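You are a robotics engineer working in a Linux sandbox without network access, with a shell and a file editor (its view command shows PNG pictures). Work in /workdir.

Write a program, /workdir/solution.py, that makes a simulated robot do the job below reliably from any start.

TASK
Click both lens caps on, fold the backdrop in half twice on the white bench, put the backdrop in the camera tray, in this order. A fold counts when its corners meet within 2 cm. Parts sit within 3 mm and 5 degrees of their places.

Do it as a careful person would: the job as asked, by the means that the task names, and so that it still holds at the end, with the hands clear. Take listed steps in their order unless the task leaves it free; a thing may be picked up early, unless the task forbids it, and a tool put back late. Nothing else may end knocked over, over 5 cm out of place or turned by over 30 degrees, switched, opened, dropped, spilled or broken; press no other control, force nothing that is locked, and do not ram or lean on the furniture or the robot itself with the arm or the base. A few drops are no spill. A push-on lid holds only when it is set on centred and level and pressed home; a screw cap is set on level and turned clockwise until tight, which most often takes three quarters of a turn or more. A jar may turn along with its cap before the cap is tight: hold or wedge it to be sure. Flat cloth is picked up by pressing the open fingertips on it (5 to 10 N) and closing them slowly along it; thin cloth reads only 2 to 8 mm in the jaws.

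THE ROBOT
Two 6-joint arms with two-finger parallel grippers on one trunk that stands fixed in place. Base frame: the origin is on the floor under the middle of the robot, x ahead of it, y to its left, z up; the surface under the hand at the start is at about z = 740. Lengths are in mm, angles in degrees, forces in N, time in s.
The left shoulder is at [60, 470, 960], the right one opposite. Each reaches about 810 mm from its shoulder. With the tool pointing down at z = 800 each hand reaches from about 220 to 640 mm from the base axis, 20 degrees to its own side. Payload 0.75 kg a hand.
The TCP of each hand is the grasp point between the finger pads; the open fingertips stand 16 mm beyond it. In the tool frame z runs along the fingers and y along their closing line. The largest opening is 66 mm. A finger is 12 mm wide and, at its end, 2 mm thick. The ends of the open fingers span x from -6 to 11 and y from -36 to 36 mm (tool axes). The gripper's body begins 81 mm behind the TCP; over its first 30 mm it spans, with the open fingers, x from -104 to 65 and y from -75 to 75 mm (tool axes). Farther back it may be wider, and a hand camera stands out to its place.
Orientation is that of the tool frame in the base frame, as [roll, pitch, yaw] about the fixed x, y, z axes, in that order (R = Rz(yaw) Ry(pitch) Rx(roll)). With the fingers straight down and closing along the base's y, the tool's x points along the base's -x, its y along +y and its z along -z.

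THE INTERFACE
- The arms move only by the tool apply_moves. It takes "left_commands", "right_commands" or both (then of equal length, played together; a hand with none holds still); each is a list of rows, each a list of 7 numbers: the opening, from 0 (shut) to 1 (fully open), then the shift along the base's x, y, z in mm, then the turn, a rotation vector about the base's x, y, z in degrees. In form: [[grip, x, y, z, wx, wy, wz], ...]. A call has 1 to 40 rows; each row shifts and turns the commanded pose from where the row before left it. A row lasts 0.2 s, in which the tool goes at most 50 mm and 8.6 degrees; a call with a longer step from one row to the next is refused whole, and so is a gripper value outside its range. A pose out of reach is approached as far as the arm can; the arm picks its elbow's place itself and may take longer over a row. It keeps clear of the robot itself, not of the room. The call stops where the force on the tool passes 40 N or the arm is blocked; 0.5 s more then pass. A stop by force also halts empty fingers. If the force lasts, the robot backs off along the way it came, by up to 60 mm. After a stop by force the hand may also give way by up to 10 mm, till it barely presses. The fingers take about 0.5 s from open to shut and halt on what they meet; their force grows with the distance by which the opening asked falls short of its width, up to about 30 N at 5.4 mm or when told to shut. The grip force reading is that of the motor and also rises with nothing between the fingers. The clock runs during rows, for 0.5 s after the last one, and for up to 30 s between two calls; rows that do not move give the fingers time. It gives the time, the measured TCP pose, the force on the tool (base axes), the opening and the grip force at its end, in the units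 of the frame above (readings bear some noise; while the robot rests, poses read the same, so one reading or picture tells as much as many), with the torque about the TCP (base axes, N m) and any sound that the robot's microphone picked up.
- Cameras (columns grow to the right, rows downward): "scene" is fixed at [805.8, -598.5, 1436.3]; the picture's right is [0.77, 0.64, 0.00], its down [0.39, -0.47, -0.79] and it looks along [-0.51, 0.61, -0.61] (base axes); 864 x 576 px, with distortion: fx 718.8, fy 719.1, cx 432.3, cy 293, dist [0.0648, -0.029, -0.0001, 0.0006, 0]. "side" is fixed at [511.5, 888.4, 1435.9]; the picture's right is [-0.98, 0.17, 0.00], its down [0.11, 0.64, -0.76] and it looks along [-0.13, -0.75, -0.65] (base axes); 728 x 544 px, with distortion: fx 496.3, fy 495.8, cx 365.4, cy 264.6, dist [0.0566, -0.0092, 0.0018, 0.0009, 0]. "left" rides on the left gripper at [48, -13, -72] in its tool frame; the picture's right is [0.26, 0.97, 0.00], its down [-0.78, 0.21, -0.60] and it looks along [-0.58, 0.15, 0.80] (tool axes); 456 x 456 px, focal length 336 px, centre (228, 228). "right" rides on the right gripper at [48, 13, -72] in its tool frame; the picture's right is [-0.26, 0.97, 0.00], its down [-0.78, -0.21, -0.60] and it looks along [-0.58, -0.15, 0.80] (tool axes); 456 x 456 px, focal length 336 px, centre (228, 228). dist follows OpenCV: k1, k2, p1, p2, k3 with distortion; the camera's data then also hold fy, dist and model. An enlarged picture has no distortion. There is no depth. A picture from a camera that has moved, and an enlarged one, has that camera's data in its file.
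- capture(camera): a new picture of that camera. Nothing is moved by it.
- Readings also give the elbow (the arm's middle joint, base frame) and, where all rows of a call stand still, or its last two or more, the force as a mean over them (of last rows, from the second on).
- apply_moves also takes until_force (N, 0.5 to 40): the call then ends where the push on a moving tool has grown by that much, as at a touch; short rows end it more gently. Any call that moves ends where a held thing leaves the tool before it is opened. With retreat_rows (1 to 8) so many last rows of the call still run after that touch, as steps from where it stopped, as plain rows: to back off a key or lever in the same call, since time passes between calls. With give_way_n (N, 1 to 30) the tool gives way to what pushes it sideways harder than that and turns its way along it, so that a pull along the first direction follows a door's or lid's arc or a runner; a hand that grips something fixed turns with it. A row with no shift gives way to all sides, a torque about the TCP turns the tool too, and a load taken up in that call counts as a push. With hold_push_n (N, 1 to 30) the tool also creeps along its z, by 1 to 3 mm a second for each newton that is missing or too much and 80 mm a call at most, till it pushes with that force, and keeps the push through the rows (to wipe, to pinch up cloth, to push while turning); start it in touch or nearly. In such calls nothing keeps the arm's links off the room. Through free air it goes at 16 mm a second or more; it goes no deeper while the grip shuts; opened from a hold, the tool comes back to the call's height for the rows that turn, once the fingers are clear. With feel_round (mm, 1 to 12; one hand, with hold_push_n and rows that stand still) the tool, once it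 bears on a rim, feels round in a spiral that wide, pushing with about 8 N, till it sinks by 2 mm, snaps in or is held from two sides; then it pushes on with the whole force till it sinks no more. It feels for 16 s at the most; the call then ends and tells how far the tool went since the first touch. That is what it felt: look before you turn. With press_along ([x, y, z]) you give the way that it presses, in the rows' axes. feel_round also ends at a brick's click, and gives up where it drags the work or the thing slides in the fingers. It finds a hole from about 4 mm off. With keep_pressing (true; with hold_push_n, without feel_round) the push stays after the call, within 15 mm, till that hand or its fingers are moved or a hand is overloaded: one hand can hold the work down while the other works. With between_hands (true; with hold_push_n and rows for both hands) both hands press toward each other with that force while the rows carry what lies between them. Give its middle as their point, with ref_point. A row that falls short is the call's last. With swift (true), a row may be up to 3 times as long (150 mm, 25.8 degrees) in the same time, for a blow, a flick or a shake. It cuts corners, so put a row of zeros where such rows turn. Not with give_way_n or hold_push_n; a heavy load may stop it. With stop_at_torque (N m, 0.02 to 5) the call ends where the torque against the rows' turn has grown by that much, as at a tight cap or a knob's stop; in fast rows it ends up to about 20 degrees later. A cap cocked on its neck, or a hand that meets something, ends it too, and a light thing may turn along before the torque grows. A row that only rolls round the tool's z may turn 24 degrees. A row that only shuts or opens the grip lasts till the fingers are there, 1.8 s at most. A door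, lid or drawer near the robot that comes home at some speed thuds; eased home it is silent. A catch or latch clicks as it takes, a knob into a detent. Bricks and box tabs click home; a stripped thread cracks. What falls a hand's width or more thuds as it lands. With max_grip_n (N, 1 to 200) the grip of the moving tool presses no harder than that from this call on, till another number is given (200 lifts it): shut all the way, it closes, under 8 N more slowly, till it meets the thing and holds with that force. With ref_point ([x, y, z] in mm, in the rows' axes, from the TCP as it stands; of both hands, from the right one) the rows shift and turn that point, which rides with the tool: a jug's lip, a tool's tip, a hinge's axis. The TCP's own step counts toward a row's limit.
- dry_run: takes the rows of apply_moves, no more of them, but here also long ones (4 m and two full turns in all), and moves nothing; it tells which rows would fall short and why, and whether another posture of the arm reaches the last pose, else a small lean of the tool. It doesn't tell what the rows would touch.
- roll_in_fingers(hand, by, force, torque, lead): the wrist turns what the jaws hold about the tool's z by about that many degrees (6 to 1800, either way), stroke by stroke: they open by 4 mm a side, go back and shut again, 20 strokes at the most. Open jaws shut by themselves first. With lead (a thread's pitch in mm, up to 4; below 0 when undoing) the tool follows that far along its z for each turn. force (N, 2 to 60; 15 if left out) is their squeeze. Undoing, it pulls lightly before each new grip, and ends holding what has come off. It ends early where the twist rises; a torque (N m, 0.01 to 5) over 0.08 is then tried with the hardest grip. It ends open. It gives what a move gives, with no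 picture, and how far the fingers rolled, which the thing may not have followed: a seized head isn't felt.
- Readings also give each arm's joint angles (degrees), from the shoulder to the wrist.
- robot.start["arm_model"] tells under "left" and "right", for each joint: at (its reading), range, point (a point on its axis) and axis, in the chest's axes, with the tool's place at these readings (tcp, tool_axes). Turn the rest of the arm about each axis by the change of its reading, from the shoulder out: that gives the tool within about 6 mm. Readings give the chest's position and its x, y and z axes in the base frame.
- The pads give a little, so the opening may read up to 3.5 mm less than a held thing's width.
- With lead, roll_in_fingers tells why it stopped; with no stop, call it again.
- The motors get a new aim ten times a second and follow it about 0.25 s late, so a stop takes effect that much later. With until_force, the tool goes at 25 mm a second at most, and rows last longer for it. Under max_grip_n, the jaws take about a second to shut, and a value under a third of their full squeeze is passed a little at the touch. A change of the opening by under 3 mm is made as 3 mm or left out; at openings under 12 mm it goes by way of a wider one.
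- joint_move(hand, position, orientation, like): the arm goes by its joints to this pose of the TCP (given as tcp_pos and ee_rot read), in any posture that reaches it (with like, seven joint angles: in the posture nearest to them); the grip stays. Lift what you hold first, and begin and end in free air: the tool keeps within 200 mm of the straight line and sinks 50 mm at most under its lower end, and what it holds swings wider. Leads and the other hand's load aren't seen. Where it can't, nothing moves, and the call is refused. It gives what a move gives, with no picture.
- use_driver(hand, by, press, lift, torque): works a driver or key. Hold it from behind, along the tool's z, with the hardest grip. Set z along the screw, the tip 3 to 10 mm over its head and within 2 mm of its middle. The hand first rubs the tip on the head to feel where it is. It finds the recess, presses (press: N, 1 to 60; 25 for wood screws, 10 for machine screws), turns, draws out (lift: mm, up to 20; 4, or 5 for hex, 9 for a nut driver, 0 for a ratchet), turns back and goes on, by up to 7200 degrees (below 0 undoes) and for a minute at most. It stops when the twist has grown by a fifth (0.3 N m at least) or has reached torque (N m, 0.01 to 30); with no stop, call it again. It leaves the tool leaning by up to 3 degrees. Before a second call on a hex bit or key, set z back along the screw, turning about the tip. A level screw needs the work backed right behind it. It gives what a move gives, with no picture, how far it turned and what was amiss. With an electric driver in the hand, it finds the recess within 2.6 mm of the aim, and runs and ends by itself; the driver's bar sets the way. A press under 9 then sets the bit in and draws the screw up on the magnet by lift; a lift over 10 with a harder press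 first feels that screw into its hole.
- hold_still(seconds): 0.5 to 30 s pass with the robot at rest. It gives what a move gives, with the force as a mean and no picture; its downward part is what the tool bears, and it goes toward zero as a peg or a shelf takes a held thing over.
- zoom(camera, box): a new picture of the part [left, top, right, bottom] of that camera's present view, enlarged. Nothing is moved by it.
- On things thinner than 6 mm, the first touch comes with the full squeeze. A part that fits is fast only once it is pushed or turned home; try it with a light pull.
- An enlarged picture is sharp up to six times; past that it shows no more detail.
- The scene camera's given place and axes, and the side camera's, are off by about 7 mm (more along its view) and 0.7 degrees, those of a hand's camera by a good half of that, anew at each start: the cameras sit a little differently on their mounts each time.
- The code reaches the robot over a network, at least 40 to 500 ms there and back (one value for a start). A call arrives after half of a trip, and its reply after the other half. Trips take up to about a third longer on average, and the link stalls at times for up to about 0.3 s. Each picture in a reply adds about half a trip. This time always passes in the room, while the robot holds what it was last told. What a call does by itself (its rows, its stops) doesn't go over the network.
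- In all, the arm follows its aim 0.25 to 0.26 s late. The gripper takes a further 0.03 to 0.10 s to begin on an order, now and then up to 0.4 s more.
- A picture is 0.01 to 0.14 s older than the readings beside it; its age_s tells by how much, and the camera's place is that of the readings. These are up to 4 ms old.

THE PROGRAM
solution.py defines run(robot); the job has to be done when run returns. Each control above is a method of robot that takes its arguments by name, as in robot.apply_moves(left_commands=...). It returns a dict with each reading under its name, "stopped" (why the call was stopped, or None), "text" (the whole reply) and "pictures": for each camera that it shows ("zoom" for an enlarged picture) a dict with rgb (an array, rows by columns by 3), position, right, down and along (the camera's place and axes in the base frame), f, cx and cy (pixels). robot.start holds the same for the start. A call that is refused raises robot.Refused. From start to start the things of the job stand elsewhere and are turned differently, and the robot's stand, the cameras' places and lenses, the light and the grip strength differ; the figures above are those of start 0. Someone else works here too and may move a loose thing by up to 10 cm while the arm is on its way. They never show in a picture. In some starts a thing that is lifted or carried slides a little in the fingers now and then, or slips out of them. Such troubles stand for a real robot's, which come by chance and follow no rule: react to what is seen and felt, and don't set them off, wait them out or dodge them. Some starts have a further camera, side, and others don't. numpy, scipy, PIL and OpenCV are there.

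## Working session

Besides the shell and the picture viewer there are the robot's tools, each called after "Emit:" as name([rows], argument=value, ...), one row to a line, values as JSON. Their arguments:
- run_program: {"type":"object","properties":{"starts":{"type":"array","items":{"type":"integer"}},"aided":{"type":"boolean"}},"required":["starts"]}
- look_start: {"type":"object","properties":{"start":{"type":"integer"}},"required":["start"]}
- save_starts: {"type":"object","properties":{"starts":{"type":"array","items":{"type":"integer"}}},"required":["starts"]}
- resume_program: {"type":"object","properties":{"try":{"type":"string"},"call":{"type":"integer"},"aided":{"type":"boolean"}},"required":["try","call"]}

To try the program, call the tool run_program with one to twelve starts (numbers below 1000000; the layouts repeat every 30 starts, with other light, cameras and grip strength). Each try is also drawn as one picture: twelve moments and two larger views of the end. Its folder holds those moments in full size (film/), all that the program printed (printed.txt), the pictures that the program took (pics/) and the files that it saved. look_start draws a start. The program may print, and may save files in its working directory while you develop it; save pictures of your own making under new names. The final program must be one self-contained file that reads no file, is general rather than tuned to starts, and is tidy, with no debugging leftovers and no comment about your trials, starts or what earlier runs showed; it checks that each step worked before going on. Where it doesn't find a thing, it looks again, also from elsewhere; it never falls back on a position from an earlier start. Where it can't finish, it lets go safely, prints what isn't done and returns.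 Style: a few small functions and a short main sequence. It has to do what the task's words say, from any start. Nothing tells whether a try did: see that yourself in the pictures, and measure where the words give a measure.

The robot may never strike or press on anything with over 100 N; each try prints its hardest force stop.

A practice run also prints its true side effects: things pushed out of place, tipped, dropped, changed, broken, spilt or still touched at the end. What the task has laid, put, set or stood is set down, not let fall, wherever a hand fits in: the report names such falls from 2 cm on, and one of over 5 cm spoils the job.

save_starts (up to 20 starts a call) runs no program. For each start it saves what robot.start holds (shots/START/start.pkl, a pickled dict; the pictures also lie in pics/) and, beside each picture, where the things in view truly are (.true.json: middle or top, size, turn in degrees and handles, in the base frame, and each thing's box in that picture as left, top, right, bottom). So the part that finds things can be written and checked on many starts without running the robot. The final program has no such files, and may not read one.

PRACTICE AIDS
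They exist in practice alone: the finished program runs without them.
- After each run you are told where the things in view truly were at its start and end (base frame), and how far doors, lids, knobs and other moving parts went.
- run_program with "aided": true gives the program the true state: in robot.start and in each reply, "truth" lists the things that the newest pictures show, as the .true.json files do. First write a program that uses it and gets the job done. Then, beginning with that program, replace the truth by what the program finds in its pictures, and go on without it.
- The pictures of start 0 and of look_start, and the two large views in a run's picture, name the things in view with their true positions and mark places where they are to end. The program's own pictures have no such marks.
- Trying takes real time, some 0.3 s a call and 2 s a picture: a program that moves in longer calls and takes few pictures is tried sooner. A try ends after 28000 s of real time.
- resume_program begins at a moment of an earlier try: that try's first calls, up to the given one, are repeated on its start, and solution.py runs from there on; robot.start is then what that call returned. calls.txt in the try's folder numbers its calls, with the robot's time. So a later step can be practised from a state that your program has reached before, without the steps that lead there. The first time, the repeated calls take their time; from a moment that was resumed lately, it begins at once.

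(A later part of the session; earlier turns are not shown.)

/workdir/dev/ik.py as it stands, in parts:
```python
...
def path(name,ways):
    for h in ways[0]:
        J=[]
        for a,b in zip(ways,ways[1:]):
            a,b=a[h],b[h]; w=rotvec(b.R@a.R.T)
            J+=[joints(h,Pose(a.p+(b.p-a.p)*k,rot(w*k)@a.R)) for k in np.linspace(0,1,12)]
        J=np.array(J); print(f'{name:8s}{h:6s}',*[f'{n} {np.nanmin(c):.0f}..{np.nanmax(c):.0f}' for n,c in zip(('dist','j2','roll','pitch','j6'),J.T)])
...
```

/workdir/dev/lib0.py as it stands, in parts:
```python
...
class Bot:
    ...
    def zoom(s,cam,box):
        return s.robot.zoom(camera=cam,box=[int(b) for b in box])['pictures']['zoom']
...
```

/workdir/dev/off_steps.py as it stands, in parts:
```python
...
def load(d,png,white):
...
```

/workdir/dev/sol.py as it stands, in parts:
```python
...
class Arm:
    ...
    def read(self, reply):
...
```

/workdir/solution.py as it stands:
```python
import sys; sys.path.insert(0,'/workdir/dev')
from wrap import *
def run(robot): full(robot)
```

```bash
cd /workdir; grep -l "held thing left" runs/*/log.txt | tr '\n' ' '; echo; for f in $(grep -l "held thing left" runs/0[4-6]*/log.txt); do echo == $f; grep -B3 -A4 "held thing left" $f | cut -c1-200; done; grep -l "left the tool" runs/*/calls.txt runs/*/printed.txt 2>/dev/null | head -20
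```

```text
runs/008_start2/log.txt runs/009_start0/log.txt runs/009_start1/log.txt runs/009_start2/log.txt runs/009_start3/log.txt runs/009_start4/log.txt runs/009_start5/log.txt runs/009_start8/log.txt runs/009_start9/log.txt runs/023_start7/log.txt runs/030_start4/log.txt runs/033_start10/log.txt runs/033_start20/log.txt runs/033_start4/log.txt runs/036_start20/log.txt runs/037_start37/log.txt runs/049_start77/log.txt runs/059_start75/log.txt runs/066_start130/log.txt 
== runs/049_start77/log.txt
CHECK flat 104 t 130.2
 141.2 touch     l p[457.3 196.6 741.5] lag[-2.2  2.4  8.1] F[-3.5  1.1  9.3] w47.8
 141.2 touch     r p[ 460.2 -156.1  743.1] lag[ 1.   0.3 16.4] F[-8.2 -7.6 15.3] w48.2
EVENT call 112 t 148.8 stopped in row 5 (right hand): the held thing left the tool; the commanded pose is now the measured one stopped in row 5 (right hand): the held thing left the tool; the commande
 150.3 shut      l p[458.7 196.1 741.4] lag[ 0.2 -0.1  0. ] F[ 5.3 -4.3  3.5] w2.4
 150.3 shut      r p[ 463.4 -153.9  743.6] lag[0.1 0.  0.2] F[2.3 1.2 0.7] w2.4
PAIR [-1.  6.] [0. 6.]
CHECK lay1 121 t 166.5
== runs/059_start75/log.txt
CHECK flat 171 t 266.2
 279.4 touch     l p[459.9 207.8 742.8] lag[-0.4  1.3 18.2] F[-6.   4.9 16.2] w48.0
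 279.4 touch     r p[ 461.9 -147.   744.1] lag[ 5.3  3.1 16.6] F[-3.6 -4.7 15.7] w48.0
EVENT call 179 t 282.4 stopped in row 5 (right hand): the held thing left the tool; the commanded pose is now the measured one stopped in row 5 (right hand): the held thing left the tool; the commande
 284.3 shut      l p[461.3 206.2 743.1] lag[ 0.3 -0.2  0.1] F[ 5.  -3.2  2.8] w1.9
 284.3 shut      r p[ 463.  -144.6  744.3] lag[0.1 0.  0.2] F[3.1 2.7 1.1] w2.2
STAT 1 l 7 [8.1, 0.4, 16] [[50, 17, -129], [-61, 8, -129]] 130 1.9
STAT 1 r 23 [25.1, -2.7, 16] [[-65, 22, -127], [49, 31, -127]] 128 2.2
== runs/066_start130/log.txt
CHECK flat 100 t 107.1
 115.9 touch     l p[460.3 205.  741.6] lag[ 0.5 -1.6  9.7] F[ 3.8 -2.2 13.5] w48.3
 115.9 touch     r p[ 460.8 -159.4  741.9] lag[ 0.6  0.8 13.5] F[-10.3  -7.7  13.3] w48.1
EVENT call 108 t 119.0 stopped in row 5 (right hand): the held thing left the tool; the commanded pose is now the measured one stopped in row 5 (right hand): the held thing left the tool; the commande
 125.2 shut      l p[458.7 204.  741.7] lag[-0.1 -0.3  0.4] F[-1.7  0.7 -0.5] w0.0
 125.2 shut      r p[ 463.8 -158.1  742.3] lag[0.  0.  0.3] F[2.8 1.6 0.3] w2.4
 132.7 touch     l p[456.9 206.5 741.2] lag[ 1.6 -2.  15.7] F[-9.9  6.1 15.9] w48.3
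 135.1 shut      l p[460.7 204.4 741.3] lag[ 5.2 -4.  15.8] F[-6.2  4.1 11.8] w2.2
```

```bash
cd /workdir; cp solution.py dev/stub.py; cp dev/sol.py solution.py; python3 -m pyflakes solution.py 2>&1 | head; python3 - <<'E'
import ast,re
s=open('/workdir/solution.py').read(); t=ast.parse(s)
names=[n.name for n in ast.walk(t) if isinstance(n,(ast.FunctionDef,ast.ClassDef))]+[x.id for n in t.body if isinstance(n,ast.Assign) for tg in n.targets for x in ast.walk(tg) if isinstance(x,ast.Name)]
print('unused',[n for n in names if len(re.findall(r'\b'+n+r'\b',s))<2]); print(len(s.split('\n')), 'lines; open(' in s, 'truth' in s)
E
```

```text
python3.13: No module named pyflakes
unused []
920 False False
```

Emit:
run_program(starts=[154,155,156,157,158,159,160,161,162,163,164,165])

```text
start 154: the program ran to its end; ended at 267 s after 182 calls; force stops 0; side effects: none; picture: runs/070_start154/film.png
truly, at the start (base frame, mm): lens cap middle [350.0, -252.0, 747.0], turned -69.0 degrees; lens cap middle [290.0, -349.0, 747.0], turned -94.0 degrees; backdrop middle [495.0, 29.0, 751.0], its own corners [[350.0, 154.0, 741.0], [403.0, -125.0, 741.0], [639.0, -96.0, 741.0], [592.0, 188.0, 741.0]], 53% lying open; white bench top [595.0, 470.0, 740.0], turned -90.0 degrees; backdrop tray top [465.0, 405.0, 744.0], turned -90.0 degrees; camera tray middle [465.0, 405.0, 757.0], turned -90.0 degrees; filter bowl middle [575.0, -630.0, 790.0], turned -90.0 degrees
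truly, at the end (base frame, mm): lens cap middle [461.0, -290.0, 821.0], turned -70.0 degrees; lens cap middle [529.0, -290.0, 821.0], turned -102.0 degrees; backdrop middle [466.0, 394.0, 750.0], its own corners [[529.0, 297.0, 750.0], [537.0, 298.0, 746.0], [535.0, 290.0, 747.0], [534.0, 294.0, 749.0]], 27% lying open; white bench top [595.0, 470.0, 740.0], turned -90.0 degrees; backdrop tray top [465.0, 405.0, 744.0], turned -90.0 degrees; camera tray middle [465.0, 405.0, 757.0], turned -90.0 degrees; stack tube middle [525.0, 610.0, 790.0], turned -90.0 degrees; test slug middle [395.0, 640.0, 752.0], turned -90.0 degrees; tube bridge middle [515.0, 710.0, 763.0], turned -95.0 degrees; test slug middle [375.0, 720.0, 752.0], turned -90.0 degrees; filter bowl middle [575.0, -630.0, 790.0], turned -90.0 degrees
The lens caps are on, and the backdrop lies folded in the camera tray.

start 155: the program ran to its end; ended at 275 s after 182 calls; force stops 0; side effects: none; picture: runs/070_start155/film.png
truly, at the start (base frame, mm): lens cap middle [324.0, -154.0, 747.0], turned -76.0 degrees; lens cap middle [325.0, -229.0, 747.0], turned -124.0 degrees; backdrop middle [495.0, 29.0, 751.0], its own corners [[350.0, 154.0, 741.0], [403.0, -125.0, 741.0], [639.0, -96.0, 741.0], [592.0, 188.0, 741.0]], 53% lying open; white bench top [595.0, 470.0, 740.0], turned -90.0 degrees; backdrop tray top [465.0, 405.0, 744.0], turned -90.0 degrees; camera tray middle [465.0, 405.0, 757.0], turned -90.0 degrees
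truly, at the end (base frame, mm): lens cap middle [529.0, -290.0, 821.0], turned -77.0 degrees; lens cap middle [461.0, -290.0, 821.0], turned -84.0 degrees; backdrop middle [453.0, 404.0, 749.0], its own corners [[526.0, 310.0, 750.0], [529.0, 312.0, 745.0], [530.0, 310.0, 747.0], [529.0, 309.0, 748.0]], 27% lying open; white bench top [595.0, 470.0, 740.0], turned -90.0 degrees; backdrop tray top [465.0, 406.0, 744.0], turned -90.0 degrees; camera tray middle [465.0, 406.0, 757.0], turned -90.0 degrees; stack tube middle [525.0, 610.0, 790.0], turned -90.0 degrees; test slug middle [395.0, 640.0, 752.0], turned -90.0 degrees; tube bridge middle [515.0, 710.0, 763.0], turned -95.0 degrees; filter bowl middle [575.0, -630.0, 790.0], turned -90.0 degrees; test slug middle [375.0, 720.0, 752.0], turned -90.0 degrees
The lens caps are on, and the backdrop lies folded in the camera tray.

start 156: the program ran to its end; ended at 286 s after 186 calls; force stops 1, the hardest at 40 N; side effects: none; picture: runs/070_start156/film.png
truly, at the start (base frame, mm): lens cap middle [403.0, -166.0, 747.0], turned -87.0 degrees; lens cap middle [341.0, -209.0, 747.0], turned -88.0 degrees; backdrop middle [495.0, 29.0, 751.0], its own corners [[350.0, 154.0, 741.0], [403.0, -125.0, 741.0], [639.0, -96.0, 741.0], [592.0, 188.0, 741.0]], 53% lying open; white bench top [595.0, 470.0, 740.0], turned -90.0 degrees; backdrop tray top [465.0, 405.0, 744.0], turned -90.0 degrees; camera tray middle [465.0, 405.0, 757.0], turned -90.0 degrees
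truly, at the end (base frame, mm): lens cap middle [529.0, -290.0, 821.0], turned -146.0 degrees; lens cap middle [461.0, -290.0, 821.0], turned -89.0 degrees; backdrop middle [449.0, 393.0, 749.0], its own corners [[519.0, 301.0, 751.0], [523.0, 295.0, 746.0], [526.0, 292.0, 748.0], [525.0, 299.0, 749.0]], 27% lying open; white bench top [595.0, 470.0, 740.0], turned -90.0 degrees; backdrop tray top [465.0, 405.0, 744.0], turned -90.0 degrees; camera tray middle [465.0, 405.0, 757.0], turned -90.0 degrees; stack tube middle [525.0, 610.0, 790.0], turned -90.0 degrees; test slug middle [395.0, 640.0, 752.0], turned -90.0 degrees; filter bowl middle [575.0, -630.0, 790.0], turned -90.0 degrees; test slug middle [375.0, 720.0, 752.0], turned -90.0 degrees; tube bridge middle [515.0, 710.0, 763.0], turned -95.0 degrees
The lens caps are on, and the backdrop lies folded in the camera tray.

start 157: the program ran to its end; ended at 229 s after 182 calls; force stops 0; side effects: none; picture: runs/070_start157/film.png
truly, at the start (base frame, mm): lens cap middle [380.0, -228.0, 747.0], turned -55.0 degrees; lens cap middle [288.0, -302.0, 747.0], turned -90.0 degrees; backdrop middle [495.0, 29.0, 751.0], its own corners [[350.0, 154.0, 741.0], [403.0, -125.0, 741.0], [639.0, -96.0, 741.0], [592.0, 188.0, 741.0]], 53% lying open; white bench top [595.0, 470.0, 740.0], turned -90.0 degrees; backdrop tray top [465.0, 405.0, 744.0], turned -90.0 degrees; camera tray middle [465.0, 405.0, 757.0], turned -90.0 degrees; filter bowl middle [575.0, -630.0, 790.0], turned -90.0 degrees
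truly, at the end (base frame, mm): lens cap middle [461.0, -290.0, 821.0], turned -57.0 degrees; lens cap middle [529.0, -290.0, 821.0], turned -83.0 degrees; backdrop middle [460.0, 402.0, 749.0], its own corners [[535.0, 313.0, 750.0], [541.0, 310.0, 746.0], [541.0, 307.0, 748.0], [542.0, 315.0, 749.0]], 27% lying open; white bench top [595.0, 470.0, 740.0], turned -90.0 degrees; backdrop tray top [465.0, 405.0, 744.0], turned -90.0 degrees; camera tray middle [465.0, 405.0, 757.0], turned -90.0 degrees; stack tube middle [525.0, 610.0, 790.0], turned -90.0 degrees; test slug middle [395.0, 640.0, 752.0], turned -90.0 degrees; tube bridge middle [515.0, 710.0, 763.0], turned -95.0 degrees; test slug middle [375.0, 720.0, 752.0], turned -90.0 degrees; filter bowl middle [575.0, -630.0, 790.0], turned -90.0 degrees
The lens caps are on, and the backdrop lies folded in the camera tray.

start 158: the program ran to its end; ended at 234 s after 194 calls; force stops 0; side effects: none; picture: runs/070_start158/film.png
truly, at the start (base frame, mm): lens cap middle [495.0, -158.0, 747.0], turned -106.0 degrees; lens cap middle [343.0, -307.0, 747.0], turned -81.0 degrees; backdrop middle [495.0, 29.0, 751.0], its own corners [[350.0, 154.0, 741.0], [403.0, -125.0, 741.0], [639.0, -96.0, 741.0], [592.0, 188.0, 741.0]], 53% lying open; white bench top [595.0, 470.0, 740.0], turned -90.0 degrees; backdrop tray top [465.0, 405.0, 744.0], turned -90.0 degrees; camera tray middle [465.0, 405.0, 757.0], turned -90.0 degrees
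truly, at the end (base frame, mm): lens cap middle [529.0, -290.0, 821.0], turned -66.0 degrees; lens cap middle [461.0, -290.0, 821.0], turned -94.0 degrees; backdrop middle [457.0, 407.0, 749.0], its own corners [[531.0, 315.0, 750.0], [537.0, 312.0, 746.0], [536.0, 310.0, 748.0], [540.0, 321.0, 748.0]], 28% lying open; white bench top [595.0, 470.0, 740.0], turned -90.0 degrees; backdrop tray top [465.0, 405.0, 744.0], turned -90.0 degrees; camera tray middle [465.0, 405.0, 757.0], turned -90.0 degrees; stack tube middle [525.0, 610.0, 790.0], turned -90.0 degrees; test slug middle [395.0, 640.0, 752.0], turned -90.0 degrees; test slug middle [375.0, 720.0, 752.0], turned -90.0 degrees; tube bridge middle [515.0, 710.0, 763.0], turned -95.0 degrees; filter bowl middle [575.0, -630.0, 790.0], turned -90.0 degrees
The lens caps are on, and the backdrop lies folded in the camera tray.

start 159: the program ran to its end; ended at 231 s after 193 calls; force stops 1, the hardest at 40 N; side effects: none; picture: runs/070_start159/film.png
truly, at the start (base frame, mm): lens cap middle [403.0, -171.0, 747.0], turned -74.0 degrees; lens cap middle [357.0, -245.0, 747.0], turned -126.0 degrees; backdrop middle [495.0, 29.0, 751.0], its own corners [[350.0, 154.0, 741.0], [403.0, -125.0, 741.0], [639.0, -96.0, 741.0], [592.0, 188.0, 741.0]], 53% lying open; white bench top [595.0, 470.0, 740.0], turned -90.0 degrees; backdrop tray top [465.0, 405.0, 744.0], turned -90.0 degrees; camera tray middle [465.0, 405.0, 757.0], turned -90.0 degrees
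truly, at the end (base frame, mm): lens cap middle [529.0, -290.0, 821.0], turned -78.0 degrees; lens cap middle [461.0, -290.0, 821.0], turned -125.0 degrees; backdrop middle [446.0, 386.0, 749.0], its own corners [[517.0, 290.0, 750.0], [515.0, 286.0, 746.0], [514.0, 280.0, 747.0], [518.0, 291.0, 748.0]], 27% lying open; white bench top [595.0, 470.0, 740.0], turned -90.0 degrees; backdrop tray top [465.0, 405.0, 744.0], turned -90.0 degrees; camera tray middle [465.0, 405.0, 757.0], turned -90.0 degrees; stack tube middle [525.0, 610.0, 790.0], turned -90.0 degrees; test slug middle [395.0, 640.0, 752.0], turned -90.0 degrees; filter bowl middle [575.0, -630.0, 790.0], turned -90.0 degrees; tube bridge middle [515.0, 710.0, 763.0], turned -95.0 degrees; test slug middle [375.0, 720.0, 752.0], turned -90.0 degrees
The lens caps are on, and the backdrop lies folded in the camera tray.

start 160: the program ran to its end; ended at 230 s after 181 calls; force stops 0; side effects: none; picture: runs/070_start160/film.png
truly, at the start (base frame, mm): lens cap middle [332.0, -256.0, 747.0], turned -95.0 degrees; lens cap middle [372.0, -370.0, 747.0], turned -89.0 degrees; backdrop middle [495.0, 29.0, 751.0], its own corners [[350.0, 154.0, 741.0], [403.0, -125.0, 741.0], [639.0, -96.0, 741.0], [592.0, 188.0, 741.0]], 53% lying open; white bench top [595.0, 470.0, 740.0], turned -90.0 degrees; backdrop tray top [465.0, 405.0, 744.0], turned -90.0 degrees; camera tray middle [465.0, 405.0, 757.0], turned -90.0 degrees
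truly, at the end (base frame, mm): lens cap middle [529.0, -290.0, 821.0], turned -96.0 degrees; lens cap middle [461.0, -290.0, 821.0], turned -89.0 degrees; backdrop middle [462.0, 405.0, 749.0], its own corners [[535.0, 315.0, 750.0], [543.0, 310.0, 746.0], [543.0, 309.0, 748.0], [540.0, 318.0, 749.0]], 26% lying open; white bench top [595.0, 470.0, 740.0], turned -90.0 degrees; backdrop tray top [465.0, 405.0, 744.0], turned -90.0 degrees; camera tray middle [465.0, 405.0, 757.0], turned -90.0 degrees; stack tube middle [525.0, 610.0, 790.0], turned -90.0 degrees; test slug middle [395.0, 640.0, 752.0], turned -90.0 degrees; test slug middle [375.0, 720.0, 752.0], turned -90.0 degrees; tube bridge middle [515.0, 710.0, 763.0], turned -95.0 degrees; filter bowl middle [575.0, -630.0, 790.0], turned -90.0 degrees
The lens caps are on, and the backdrop lies folded in the camera tray.

start 161: the program ran to its end; ended at 235 s after 184 calls; force stops 0; side effects: none; picture: runs/070_start161/film.png
truly, at the start (base frame, mm): lens cap middle [296.0, -153.0, 747.0], turned -120.0 degrees; lens cap middle [358.0, -369.0, 747.0], turned -100.0 degrees; backdrop middle [495.0, 29.0, 751.0], its own corners [[350.0, 154.0, 741.0], [403.0, -125.0, 741.0], [639.0, -96.0, 741.0], [592.0, 188.0, 741.0]], 53% lying open; white bench top [595.0, 470.0, 740.0], turned -90.0 degrees; backdrop tray top [465.0, 405.0, 744.0], turned -90.0 degrees; camera tray middle [465.0, 405.0, 757.0], turned -90.0 degrees
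truly, at the end (base frame, mm): lens cap middle [529.0, -290.0, 821.0], turned -121.0 degrees; lens cap middle [461.0, -290.0, 821.0], turned -102.0 degrees; backdrop middle [460.0, 405.0, 750.0], its own corners [[528.0, 312.0, 750.0], [536.0, 307.0, 746.0], [537.0, 308.0, 748.0], [537.0, 314.0, 749.0]], 27% lying open; white bench top [595.0, 470.0, 740.0], turned -90.0 degrees; backdrop tray top [465.0, 405.0, 744.0], turned -90.0 degrees; camera tray middle [465.0, 405.0, 757.0], turned -90.0 degrees; stack tube middle [525.0, 610.0, 790.0], turned -90.0 degrees; test slug middle [395.0, 640.0, 752.0], turned -90.0 degrees; test slug middle [375.0, 720.0, 752.0], turned -90.0 degrees; tube bridge middle [515.0, 710.0, 763.0], turned -95.0 degrees; filter bowl middle [575.0, -630.0, 790.0], turned -90.0 degrees
The lens caps are on, and the backdrop lies folded in the camera tray.

start 162: the program ran to its end; ended at 269 s after 184 calls; force stops 0; side effects: none; picture: runs/070_start162/film.png
truly, at the start (base frame, mm): lens cap middle [409.0, -167.0, 747.0], turned -60.0 degrees; lens cap middle [326.0, -305.0, 747.0], turned -85.0 degrees; backdrop middle [495.0, 29.0, 751.0], its own corners [[350.0, 154.0, 741.0], [403.0, -125.0, 741.0], [639.0, -96.0, 741.0], [592.0, 188.0, 741.0]], 53% lying open; white bench top [595.0, 470.0, 740.0], turned -90.0 degrees; backdrop tray top [465.0, 405.0, 744.0], turned -90.0 degrees; camera tray middle [465.0, 405.0, 757.0], turned -90.0 degrees
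truly, at the end (base frame, mm): lens cap middle [461.0, -290.0, 821.0], turned 0.0 degrees; lens cap middle [529.0, -290.0, 821.0], turned -85.0 degrees; backdrop middle [453.0, 405.0, 750.0], its own corners [[526.0, 310.0, 749.0], [527.0, 310.0, 746.0], [528.0, 308.0, 747.0], [530.0, 311.0, 748.0]], 27% lying open; white bench top [595.0, 470.0, 740.0], turned -90.0 degrees; backdrop tray top [465.0, 405.0, 744.0], turned -90.0 degrees; camera tray middle [465.0, 405.0, 757.0], turned -90.0 degrees; stack tube middle [525.0, 610.0, 790.0], turned -90.0 degrees; test slug middle [395.0, 640.0, 752.0], turned -90.0 degrees; test slug middle [375.0, 720.0, 752.0], turned -90.0 degrees; tube bridge middle [515.0, 710.0, 763.0], turned -95.0 degrees; filter bowl middle [575.0, -630.0, 790.0], turned -90.0 degrees
The lens caps are on, and the backdrop lies folded in the camera tray.

start 163: the program ran to its end; ended at 304 s after 182 calls; force stops 0; side effects: none; picture: runs/070_start163/film.png
truly, at the start (base frame, mm): lens cap middle [357.0, -236.0, 747.0], turned -69.0 degrees; lens cap middle [336.0, -313.0, 747.0], turned -108.0 degrees; backdrop middle [495.0, 29.0, 751.0], its own corners [[350.0, 154.0, 741.0], [403.0, -125.0, 741.0], [639.0, -96.0, 741.0], [592.0, 188.0, 741.0]], 53% lying open; white bench top [595.0, 470.0, 740.0], turned -90.0 degrees; backdrop tray top [465.0, 405.0, 744.0], turned -90.0 degrees
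truly, at the end (base frame, mm): lens cap middle [461.0, -290.0, 821.0], turned -90.0 degrees; lens cap middle [529.0, -290.0, 821.0], turned -107.0 degrees; backdrop middle [465.0, 407.0, 750.0], its own corners [[538.0, 316.0, 750.0], [546.0, 312.0, 747.0], [547.0, 311.0, 749.0], [546.0, 320.0, 750.0]], 27% lying open; white bench top [595.0, 470.0, 740.0], turned -90.0 degrees; backdrop tray top [465.0, 405.0, 744.0], turned -90.0 degrees; camera tray middle [465.0, 405.0, 757.0], turned -90.0 degrees; stack tube middle [525.0, 610.0, 790.0], turned -90.0 degrees; test slug middle [395.0, 640.0, 752.0], turned -90.0 degrees; test slug middle [375.0, 720.0, 752.0], turned -90.0 degrees; tube bridge middle [515.0, 710.0, 763.0], turned -95.0 degrees; filter bowl middle [575.0, -630.0, 790.0], turned -90.0 degrees
The lens caps are on, and the backdrop lies folded in the camera tray.

start 164: the program ran to its end; ended at 260 s after 182 calls; force stops 0; side effects: none; picture: runs/070_start164/film.png
truly, at the start (base frame, mm): lens cap middle [351.0, -218.0, 747.0], turned -53.0 degrees; lens cap middle [399.0, -361.0, 747.0], turned -82.0 degrees; backdrop middle [495.0, 29.0, 751.0], its own corners [[350.0, 154.0, 741.0], [403.0, -125.0, 741.0], [639.0, -96.0, 741.0], [592.0, 188.0, 741.0]], 53% lying open; white bench top [595.0, 470.0, 740.0], turned -90.0 degrees; backdrop tray top [465.0, 405.0, 744.0], turned -90.0 degrees
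truly, at the end (base frame, mm): lens cap middle [529.0, -290.0, 821.0], turned -53.0 degrees; lens cap middle [461.0, -290.0, 821.0], turned -94.0 degrees; backdrop middle [454.0, 412.0, 749.0], its own corners [[528.0, 313.0, 750.0], [528.0, 319.0, 745.0], [528.0, 314.0, 747.0], [535.0, 322.0, 748.0]], 27% lying open; white bench top [595.0, 470.0, 740.0], turned -90.0 degrees; backdrop tray top [465.0, 405.0, 744.0], turned -90.0 degrees; camera tray middle [465.0, 405.0, 757.0], turned -90.0 degrees; stack tube middle [525.0, 610.0, 790.0], turned -90.0 degrees; test slug middle [395.0, 640.0, 752.0], turned -90.0 degrees; test slug middle [375.0, 720.0, 752.0], turned -90.0 degrees; tube bridge middle [515.0, 710.0, 763.0], turned -95.0 degrees; filter bowl middle [575.0, -630.0, 790.0], turned -90.0 degrees
The lens caps are on, and the backdrop lies folded in the camera tray.

start 165: the program ran to its end; ended at 240 s after 182 calls; force stops 0; side effects: none; picture: runs/070_start165/film.png
truly, at the start (base frame, mm): lens cap middle [468.0, -151.0, 747.0], turned -68.0 degrees; lens cap middle [386.0, -282.0, 747.0], turned -95.0 degrees; backdrop middle [495.0, 29.0, 751.0], its own corners [[350.0, 154.0, 741.0], [403.0, -125.0, 741.0], [639.0, -96.0, 741.0], [592.0, 188.0, 741.0]], 53% lying open; white bench top [595.0, 470.0, 740.0], turned -90.0 degrees; backdrop tray top [465.0, 405.0, 744.0], turned -90.0 degrees
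truly, at the end (base frame, mm): lens cap middle [529.0, -290.0, 821.0], turned -10.0 degrees; lens cap middle [461.0, -290.0, 821.0], turned -97.0 degrees; backdrop middle [458.0, 411.0, 749.0], its own corners [[529.0, 318.0, 750.0], [533.0, 314.0, 746.0], [534.0, 312.0, 748.0], [534.0, 318.0, 749.0]], 26% lying open; white bench top [595.0, 470.0, 740.0], turned -90.0 degrees; backdrop tray top [465.0, 406.0, 744.0], turned -90.0 degrees; camera tray middle [465.0, 406.0, 757.0], turned -90.0 degrees; stack tube middle [525.0, 610.0, 790.0], turned -90.0 degrees; test slug middle [395.0, 640.0, 752.0], turned -90.0 degrees; test slug middle [375.0, 720.0, 752.0], turned -90.0 degrees; tube bridge middle [515.0, 710.0, 763.0], turned -95.0 degrees; filter bowl middle [575.0, -630.0, 790.0], turned -90.0 degrees
The lens caps are on, and the backdrop lies folded in the camera tray.
```

```bash
cd /workdir; for s in 156 159; do echo == $s; tail -22 runs/070_start$s/calls.txt | cut -c1-210; done; ls runs/070_start159 runs/070_start159/film | tr '\n' ' '
```

```text
== 156
165 242.1 s zoom
166 244.9 s apply_moves
167 248.9 s apply_moves
168 250.5 s apply_moves
169 251.9 s apply_moves
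170 253.1 s apply_moves
171 255.1 s apply_moves
172 256.5 s apply_moves
173 258.9 s apply_moves
174 260.7 s apply_moves
175 262.8 s apply_moves
176 265.8 s apply_moves
177 268.5 s apply_moves
178 270.5 s apply_moves
179 272.5 s apply_moves
180 274.4 s apply_moves
181 276.0 s apply_moves
182 277.5 s apply_moves
183 279.9 s apply_moves
184 283.8 s apply_moves
185 285.4 s apply_moves
186 285.7 s zoom
== 159
172 192.2 s zoom
173 194.7 s apply_moves
174 198.7 s apply_moves
175 199.8 s apply_moves
176 200.8 s apply_moves
177 201.8 s apply_moves
178 203.3 s apply_moves
179 204.5 s apply_moves
180 206.7 s apply_moves
181 207.8 s apply_moves
182 210.5 s apply_moves
183 213.1 s apply_moves
184 215.5 s apply_moves
185 217.3 s apply_moves
186 219.0 s apply_moves
187 220.6 s apply_moves
188 222.0 s apply_moves
189 223.1 s apply_moves
190 225.7 s apply_moves
191 229.3 s apply_moves
192 230.8 s apply_moves
193 230.9 s zoom
runs/070_start159: calls.txt film film.png pics printed.txt solution.py  runs/070_start159/film: 00_0s.png 01_20s.png 02_31s.png 03_49s.png 04_68s.png 05_87s.png 06_100s.png 07_121s.png 08_151s.png 09_179s.png 10_200s.png 11_231s.png 
```

View /workdir/runs/070_start159/film.png

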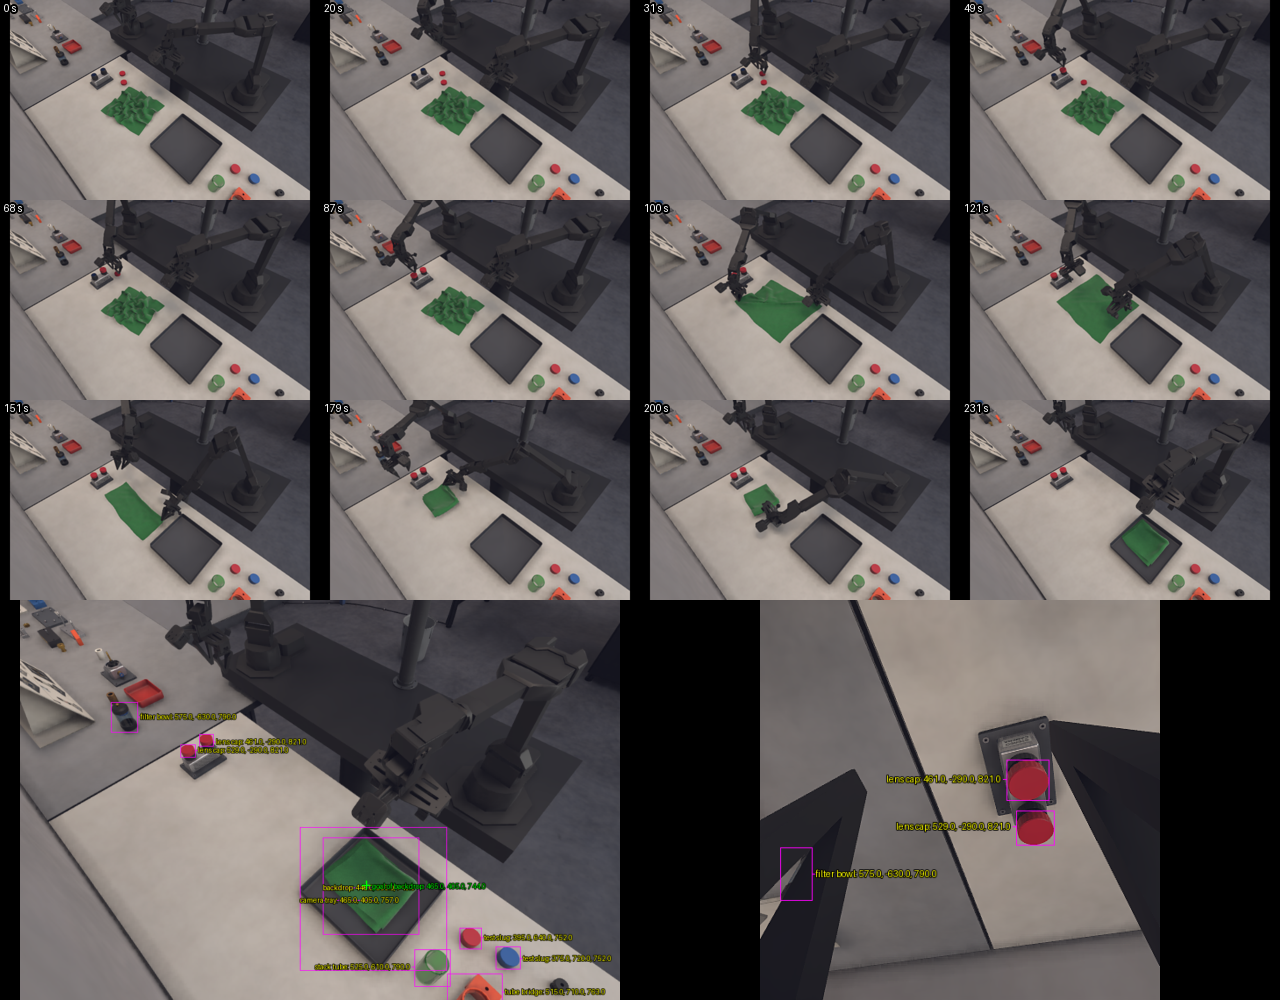

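```bash
cd /workdir; cp dev/stub.py solution.py; python3 - <<'E'
import json,glob
for f in sorted(glob.glob('/workdir/shots/*/pics/*.true.json'))[:8]:
    for t in json.load(open(f)) if isinstance(json.load(open(f)),list) else json.load(open(f)).get('things',[]):
        if t['name'] in('stack tube','test slug','tube bridge','camera tray'): print({k:v for k,v in t.items() if k in('name','centre','size','middle')})
E
```

```text
{'name': 'camera tray', 'centre': [465.0, 405.0, 757.0], 'size': [260.0, 260.0, 35.0]}
{'name': 'camera tray', 'centre': [465.0, 405.0, 757.0], 'size': [260.0, 260.0, 35.0]}
{'name': 'camera tray', 'centre': [465.0, 405.0, 757.0], 'size': [260.0, 260.0, 35.0]}
{'name': 'camera tray', 'centre': [465.0, 405.0, 757.0], 'size': [260.0, 260.0, 35.0]}
```

Emit:
run_program(starts=[156,159], aided=true)

```text
start 156: the program ran to its end; ended at 299 s after 200 calls; force stops 0; side effects: none; picture: runs/071_start156/film.png
truly, at the start (base frame, mm): lens cap middle [403.0, -166.0, 747.0], turned -87.0 degrees; lens cap middle [341.0, -209.0, 747.0], turned -88.0 degrees; backdrop middle [495.0, 29.0, 751.0], its own corners [[350.0, 154.0, 741.0], [403.0, -125.0, 741.0], [639.0, -96.0, 741.0], [592.0, 188.0, 741.0]], 53% lying open; white bench top [595.0, 470.0, 740.0], turned -90.0 degrees; backdrop tray top [465.0, 405.0, 744.0], turned -90.0 degrees; camera tray middle [465.0, 405.0, 757.0], turned -90.0 degrees
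truly, at the end (base frame, mm): lens cap middle [529.0, -290.0, 821.0], turned -138.0 degrees; lens cap middle [461.0, -290.0, 821.0], turned -91.0 degrees; backdrop middle [459.0, 405.0, 749.0], its own corners [[540.0, 324.0, 750.0], [540.0, 314.0, 746.0], [547.0, 314.0, 748.0], [548.0, 323.0, 748.0]], 27% lying open; white bench top [595.0, 470.0, 740.0], turned -90.0 degrees; backdrop tray top [465.0, 405.0, 744.0], turned -90.0 degrees; camera tray middle [465.0, 405.0, 757.0], turned -90.0 degrees; stack tube middle [525.0, 610.0, 790.0], turned -90.0 degrees; test slug middle [395.0, 640.0, 752.0], turned -90.0 degrees; test slug middle [375.0, 720.0, 752.0], turned -90.0 degrees; tube bridge middle [515.0, 710.0, 763.0], turned -95.0 degrees; filter bowl middle [575.0, -630.0, 790.0], turned -90.0 degrees

start 159: the program ran to its end; ended at 225 s after 188 calls; force stops 0; side effects: none; picture: runs/071_start159/film.png
truly, at the start (base frame, mm): lens cap middle [403.0, -171.0, 747.0], turned -74.0 degrees; lens cap middle [357.0, -245.0, 747.0], turned -126.0 degrees; backdrop middle [495.0, 29.0, 751.0], its own corners [[350.0, 154.0, 741.0], [403.0, -125.0, 741.0], [639.0, -96.0, 741.0], [592.0, 188.0, 741.0]], 53% lying open; white bench top [595.0, 470.0, 740.0], turned -90.0 degrees; backdrop tray top [465.0, 405.0, 744.0], turned -90.0 degrees; camera tray middle [465.0, 405.0, 757.0], turned -90.0 degrees
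truly, at the end (base frame, mm): lens cap middle [529.0, -290.0, 821.0], turned -124.0 degrees; lens cap middle [461.0, -290.0, 821.0], turned -126.0 degrees; backdrop middle [455.0, 403.0, 749.0], its own corners [[535.0, 315.0, 749.0], [534.0, 312.0, 746.0], [534.0, 309.0, 748.0], [541.0, 319.0, 748.0]], 27% lying open; white bench top [595.0, 470.0, 740.0], turned -90.0 degrees; backdrop tray top [465.0, 405.0, 744.0], turned -90.0 degrees; camera tray middle [465.0, 405.0, 757.0], turned -90.0 degrees; stack tube middle [525.0, 610.0, 790.0], turned -90.0 degrees; test slug middle [395.0, 640.0, 752.0], turned -90.0 degrees; test slug middle [375.0, 720.0, 752.0], turned -90.0 degrees; tube bridge middle [515.0, 710.0, 763.0], turned -95.0 degrees; filter bowl middle [575.0, -630.0, 790.0], turned -90.0 degrees
```

```bash
cd /workdir; for r in 070_start159 071_start159 070_start156 071_start156; do tail -23 runs/$r/calls.txt | awk 'NR>1{printf "%.1f ", $2-p} {p=$2} END{print ""}'; done; grep -E '^MV' runs/071_start159/log.txt | cut -c1-30 | tr '\n' ' '; cat > solution.py <<'E'
import sys; sys.path.insert(0,'/workdir/dev')
import cv2, numpy as np
def run(robot):
    s=robot.start
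    print(s.get('stopped')); print('\n'.join(l[:260] for l in s['text'].split('\n') if not l.startswith(('right_','chest'))))
    print([(t['name'],t['centre'],t.get('size'),t.get('own_corners')) for t in s.get('truth',[]) if t['name'] in ('stack tube','backdrop','camera tray')])
    for c in ('scene','side'):
        try: p=robot.capture(camera=c)['pictures'][c]
        except Exception as e: continue
        q=np.array([p['right'],p['down'],p['along']])@(np.array([470,500,790])-p['position'])
        u=np.array([p['cx'],p['cy']])+p['f']*q[:2]/q[2]; h=p['f']*190/q[2]
        H,W=p['rgb'].shape[:2]; u=np.clip(u,h,[W-h,H-h])
        z=robot.zoom(camera=c,box=[int(v) for v in np.r_[u-h,u+h]])['pictures']['zoom']
        cv2.imwrite(f'z_{c}.png',z['rgb'][...,::-1])
E
```

```text
0.0 2.5 4.0 1.1 1.0 1.0 1.5 1.2 2.2 1.1 2.7 2.6 2.4 1.8 1.7 1.6 1.4 1.1 2.6 3.6 1.5 0.1 
2.4 3.8 1.2 1.0 1.0 1.3 1.2 2.3 2.0 7.0 3.1 2.4 1.8 1.7 1.6 1.4 1.1 2.7 3.4 0.1 1.6 0.1 
0.3 2.8 4.0 1.6 1.4 1.2 2.0 1.4 2.4 1.8 2.1 3.0 2.7 2.0 2.0 1.9 1.6 1.5 2.4 3.9 1.6 0.3 
2.8 3.9 1.6 1.1 1.4 1.9 1.4 2.4 2.3 7.3 3.2 2.7 2.0 1.9 1.8 1.7 1.5 2.4 3.9 0.3 2.1 0.3 
MV [466. 102. 777.] w 8.1 [[71 MV [467. 210. 790.] w 8.1 [[65 MV [469. 279. 790.] w 8.1 [[61 MV [468. 338. 788.] w 8.1 [[69 MV [468. 388. 785.] w 8.1 [[73 MV [466. 431. 775.] w 8.1 [[69 MV [467. 462. 766.] w 8.1 [[69 MV [460. 471. 878.] w 55.9 [[7 
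```

Emit:
resume_program(try="070_start159", call=189, aided=true)

```text
start 159: the program ran to its end; ended at 224 s after 4 calls; force stops 1, the hardest at 40 N; side effects: backdrop is still touched; picture: runs/072_start159/film.png
truly, at the start (base frame, mm): lens cap middle [403.0, -171.0, 747.0], turned -74.0 degrees; lens cap middle [357.0, -245.0, 747.0], turned -126.0 degrees; backdrop middle [495.0, 29.0, 751.0], its own corners [[350.0, 154.0, 741.0], [403.0, -125.0, 741.0], [639.0, -96.0, 741.0], [592.0, 188.0, 741.0]], 53% lying open; white bench top [595.0, 470.0, 740.0], turned -90.0 degrees; backdrop tray top [465.0, 405.0, 744.0], turned -90.0 degrees; camera tray middle [465.0, 405.0, 757.0], turned -90.0 degrees
truly, at the end (base frame, mm): lens cap middle [529.0, -290.0, 821.0], turned -78.0 degrees; lens cap middle [461.0, -290.0, 821.0], turned -125.0 degrees; backdrop middle [447.0, 385.0, 754.0], its own corners [[517.0, 290.0, 750.0], [515.0, 286.0, 746.0], [514.0, 280.0, 747.0], [518.0, 292.0, 748.0]], 26% lying open; white bench top [595.0, 470.0, 740.0], turned -90.0 degrees; backdrop tray top [465.0, 405.0, 744.0], turned -90.0 degrees; camera tray middle [465.0, 405.0, 757.0], turned -90.0 degrees; stack tube middle [525.0, 610.0, 790.0], turned -90.0 degrees; test slug middle [395.0, 640.0, 752.0], turned -90.0 degrees; tube bridge middle [515.0, 710.0, 763.0], turned -95.0 degrees; test slug middle [375.0, 720.0, 752.0], turned -90.0 degrees; clamp nut middle [355.0, 820.0, 755.0], turned -90.0 degrees; clamp nut middle [355.0, 890.0, 755.0], turned -90.0 degrees; filter bowl middle [575.0, -630.0, 790.0], turned -90.0 degrees
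None
t: 223.1
left_tcp_pos: [437.8, 470.4, 797.2]
left_ee_rot: [-145.8, -0.1, -166.6]
left_force: [-8.3, -2.3, 3.0]
left_moment: [-0.28, 0.06, -0.07]
left_width: 3.0
left_grasp_force: 29.1
left_joint angles: [-17.3, 26.6, 0.0, 116.3, 46.6, 50.6, -38.7]
left_elbow: [239.0, 525.9, 1201.0]
left joints allow a turn about the tool's z of: [130.0, -210.0]
stops so far: 1, the hardest at 40 N
[('backdrop', [447.0, 384.0, 754.0], None, [[517.0, 290.0, 750.0], [515.0, 286.0, 746.0], [514.0, 280.0, 747.0], [518.0, 291.0, 748.0]]), ('camera tray', [465.0, 405.0, 757.0], [260.0, 260.0, 35.0], None), ('stack tube', [525.0, 610.0, 790.0], [48.0, 48.0, 100.0], None)]
```

Emit:
resume_program(try="070_start159", call=181, aided=true)

```text
start 159: the program ran to its end; ended at 208 s after 4 calls; force stops 1, the hardest at 40 N; side effects: none; picture: runs/073_start159/film.png
truly, at the start (base frame, mm): lens cap middle [403.0, -171.0, 747.0], turned -74.0 degrees; lens cap middle [357.0, -245.0, 747.0], turned -126.0 degrees; backdrop middle [495.0, 29.0, 751.0], its own corners [[350.0, 154.0, 741.0], [403.0, -125.0, 741.0], [639.0, -96.0, 741.0], [592.0, 188.0, 741.0]], 53% lying open; white bench top [595.0, 470.0, 740.0], turned -90.0 degrees; backdrop tray top [465.0, 405.0, 744.0], turned -90.0 degrees; camera tray middle [465.0, 405.0, 757.0], turned -90.0 degrees
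truly, at the end (base frame, mm): lens cap middle [529.0, -290.0, 821.0], turned -78.0 degrees; lens cap middle [461.0, -290.0, 821.0], turned -125.0 degrees; backdrop middle [503.0, -72.0, 746.0], its own corners [[554.0, -182.0, 745.0], [560.0, -174.0, 741.0], [558.0, -182.0, 743.0], [562.0, -175.0, 744.0]], 27% lying open; white bench top [595.0, 470.0, 740.0], turned -90.0 degrees; backdrop tray top [465.0, 405.0, 744.0], turned -90.0 degrees; camera tray middle [465.0, 405.0, 757.0], turned -90.0 degrees; filter bowl middle [575.0, -630.0, 790.0], turned -90.0 degrees
stopped in row 3 (left hand): the force on the tool passed its limit at 40 N (the readings are from after the stop); the commanded pose is now the measured one
t: 207.8
left_tcp_pos: [505.6, 24.8, 773.1]
left_ee_rot: [-123.6, -1.1, -177.4]
left_force: [5.5, -3.3, -2.2]
left_moment: [-0.04, 0.0, 0.0]
left_width: 43.7
left_grasp_force: 0.0
left_joint angles: [32.4, 57.8, 0.0, 70.5, 78.2, 44.7, -21.4]
left_elbow: [301.0, 316.9, 1069.0]
left joints allow a turn about the tool's z of: [150.0, -190.0]
stops so far: 1, the hardest at 40 N
stopped in row 3 (left hand): the force on the tool passed its limit at 40 N (the readings are from after the stop); the commanded pose is now the measured one
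[('backdrop', [503.0, -72.0, 746.0], None, [[554.0, -182.0, 745.0], [560.0, -174.0, 741.0], [558.0, -182.0, 743.0], [562.0, -175.0, 744.0]]), ('camera tray', [465.0, 405.0, 757.0], [260.0, 260.0, 35.0], None)]
```

```bash
cd /workdir; grep -h "touch     l" runs/06[89]*/log.txt runs/071*/log.txt | grep -E "w4[34]\." | cut -c1-100 | sed -E 's/ +/ /g'
```

```text
 206.4 touch l p[560.6 23. 761.4] lag[-5.2 1.9 -8.2] F[-13.8 6.4 6.7] w43.6
 236.1 touch l p[558.2 24.2 759.1] lag[-2.8 1.4 -9.1] F[-9.2 6. 4.7] w44.0
 217.9 touch l p[559.8 25.2 761.5] lag[-3.7 0.6 -6.3] F[-6.2 4.1 5. ] w43.9
 241.7 touch l p[554.1 21.2 760.7] lag[-7.4 1.7 -7. ] F[-11.1 6.7 7.5] w43.8
 235.8 touch l p[562.2 25.7 760.2] lag[-3.3 4. -7.8] F[-13.9 10.2 9.1] w43.5
 212.4 touch l p[555.4 19.1 757.7] lag[-2.9 4.9 -9.8] F[-12.9 7.9 5.4] w43.8
 266.1 touch l p[550.8 32.4 763.1] lag[-5.5 0.2 -6.2] F[-1.6 1.3 3.7] w43.8
 226.6 touch l p[556.5 27. 762.4] lag[-1.4 2.4 -3.8] F[-12.6 8.9 9.8] w43.7
 195.4 touch l p[564. 29.2 760.5] lag[-4.9 3.2 -8.1] F[-10.2 7.3 7.4] w43.4
 195.2 touch l p[559.4 23.3 762. ] lag[-3.3 3.4 -7. ] F[-15.1 9.6 5.9] w43.7
 227.0 touch l p[570.1 26.7 762.7] lag[-3.2 3.8 -6.9] F[-15.6 8.9 6.4] w43.7
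 262.9 touch l p[561.1 29.2 763.3] lag[-3.5 0.8 -5.4] F[-16.5 9. 9.8] w43.7
 243.9 touch l p[557.8 32.4 758.1] lag[-4.4 2.1 -9.1] F[-13.7 8. 5.9] w43.7
 226.3 touch l p[535.4 15.3 760. ] lag[-5. 0.9 -8.6] F[-8.3 6.9 4.8] w44.0
 239.4 touch l p[555.6 25.8 760.4] lag[-2.4 1.5 -4.5] F[-15.3 10.1 10.2] w43.5
 224.5 touch l p[549.1 23.7 758.6] lag[-5.3 2.9 -9.1] F[-13.4 8.8 4.6] w43.5
 267.0 touch l p[549.2 30. 763.5] lag[-4.7 1.5 -5.5] F[-6.6 3.8 6.3] w43.8
 233.1 touch l p[566.7 26.1 763. ] lag[-1.9 3.1 -5.7] F[-3. 1.8 3.6] w43.9
 216.5 touch l p[554.9 24.1 761.3] lag[-4.1 4. -5.9] F[-14. 9.5 8.9] w43.7
 206.6 touch l p[560.2 29.1 760.7] lag[-2.2 2.6 -6.4] F[-15.2 9.6 8.9] w43.6
 195.6 touch l p[547.6 30.5 761.4] lag[-4.2 1.9 -6.9] F[-11.9 5.9 6.3] w43.8
 236.0 touch l p[541.5 17.8 760.7] lag[-5.3 3.4 -7.4] F[-14.5 9.1 9.1] w43.5
 210.4 touch l p[549.7 25.2 760.1] lag[-3.9 3. -7.2] F[-15.7 10.4 9. ] w43.7
 264.4 touch l p[553.9 27.2 762.5] lag[-4.8 1.9 -5.5] F[-14.9 7.8 8.7] w43.7
 261.4 touch l p[549.3 30.2 761.4] lag[-1.1 2.4 -2.6] F[-9.5 6.6 8.4] w43.5
 191.3 touch l p[553.4 21.8 761. ] lag[-1.8 3.5 -6.2] F[-15.6 10.8 10.2] w43.5
```

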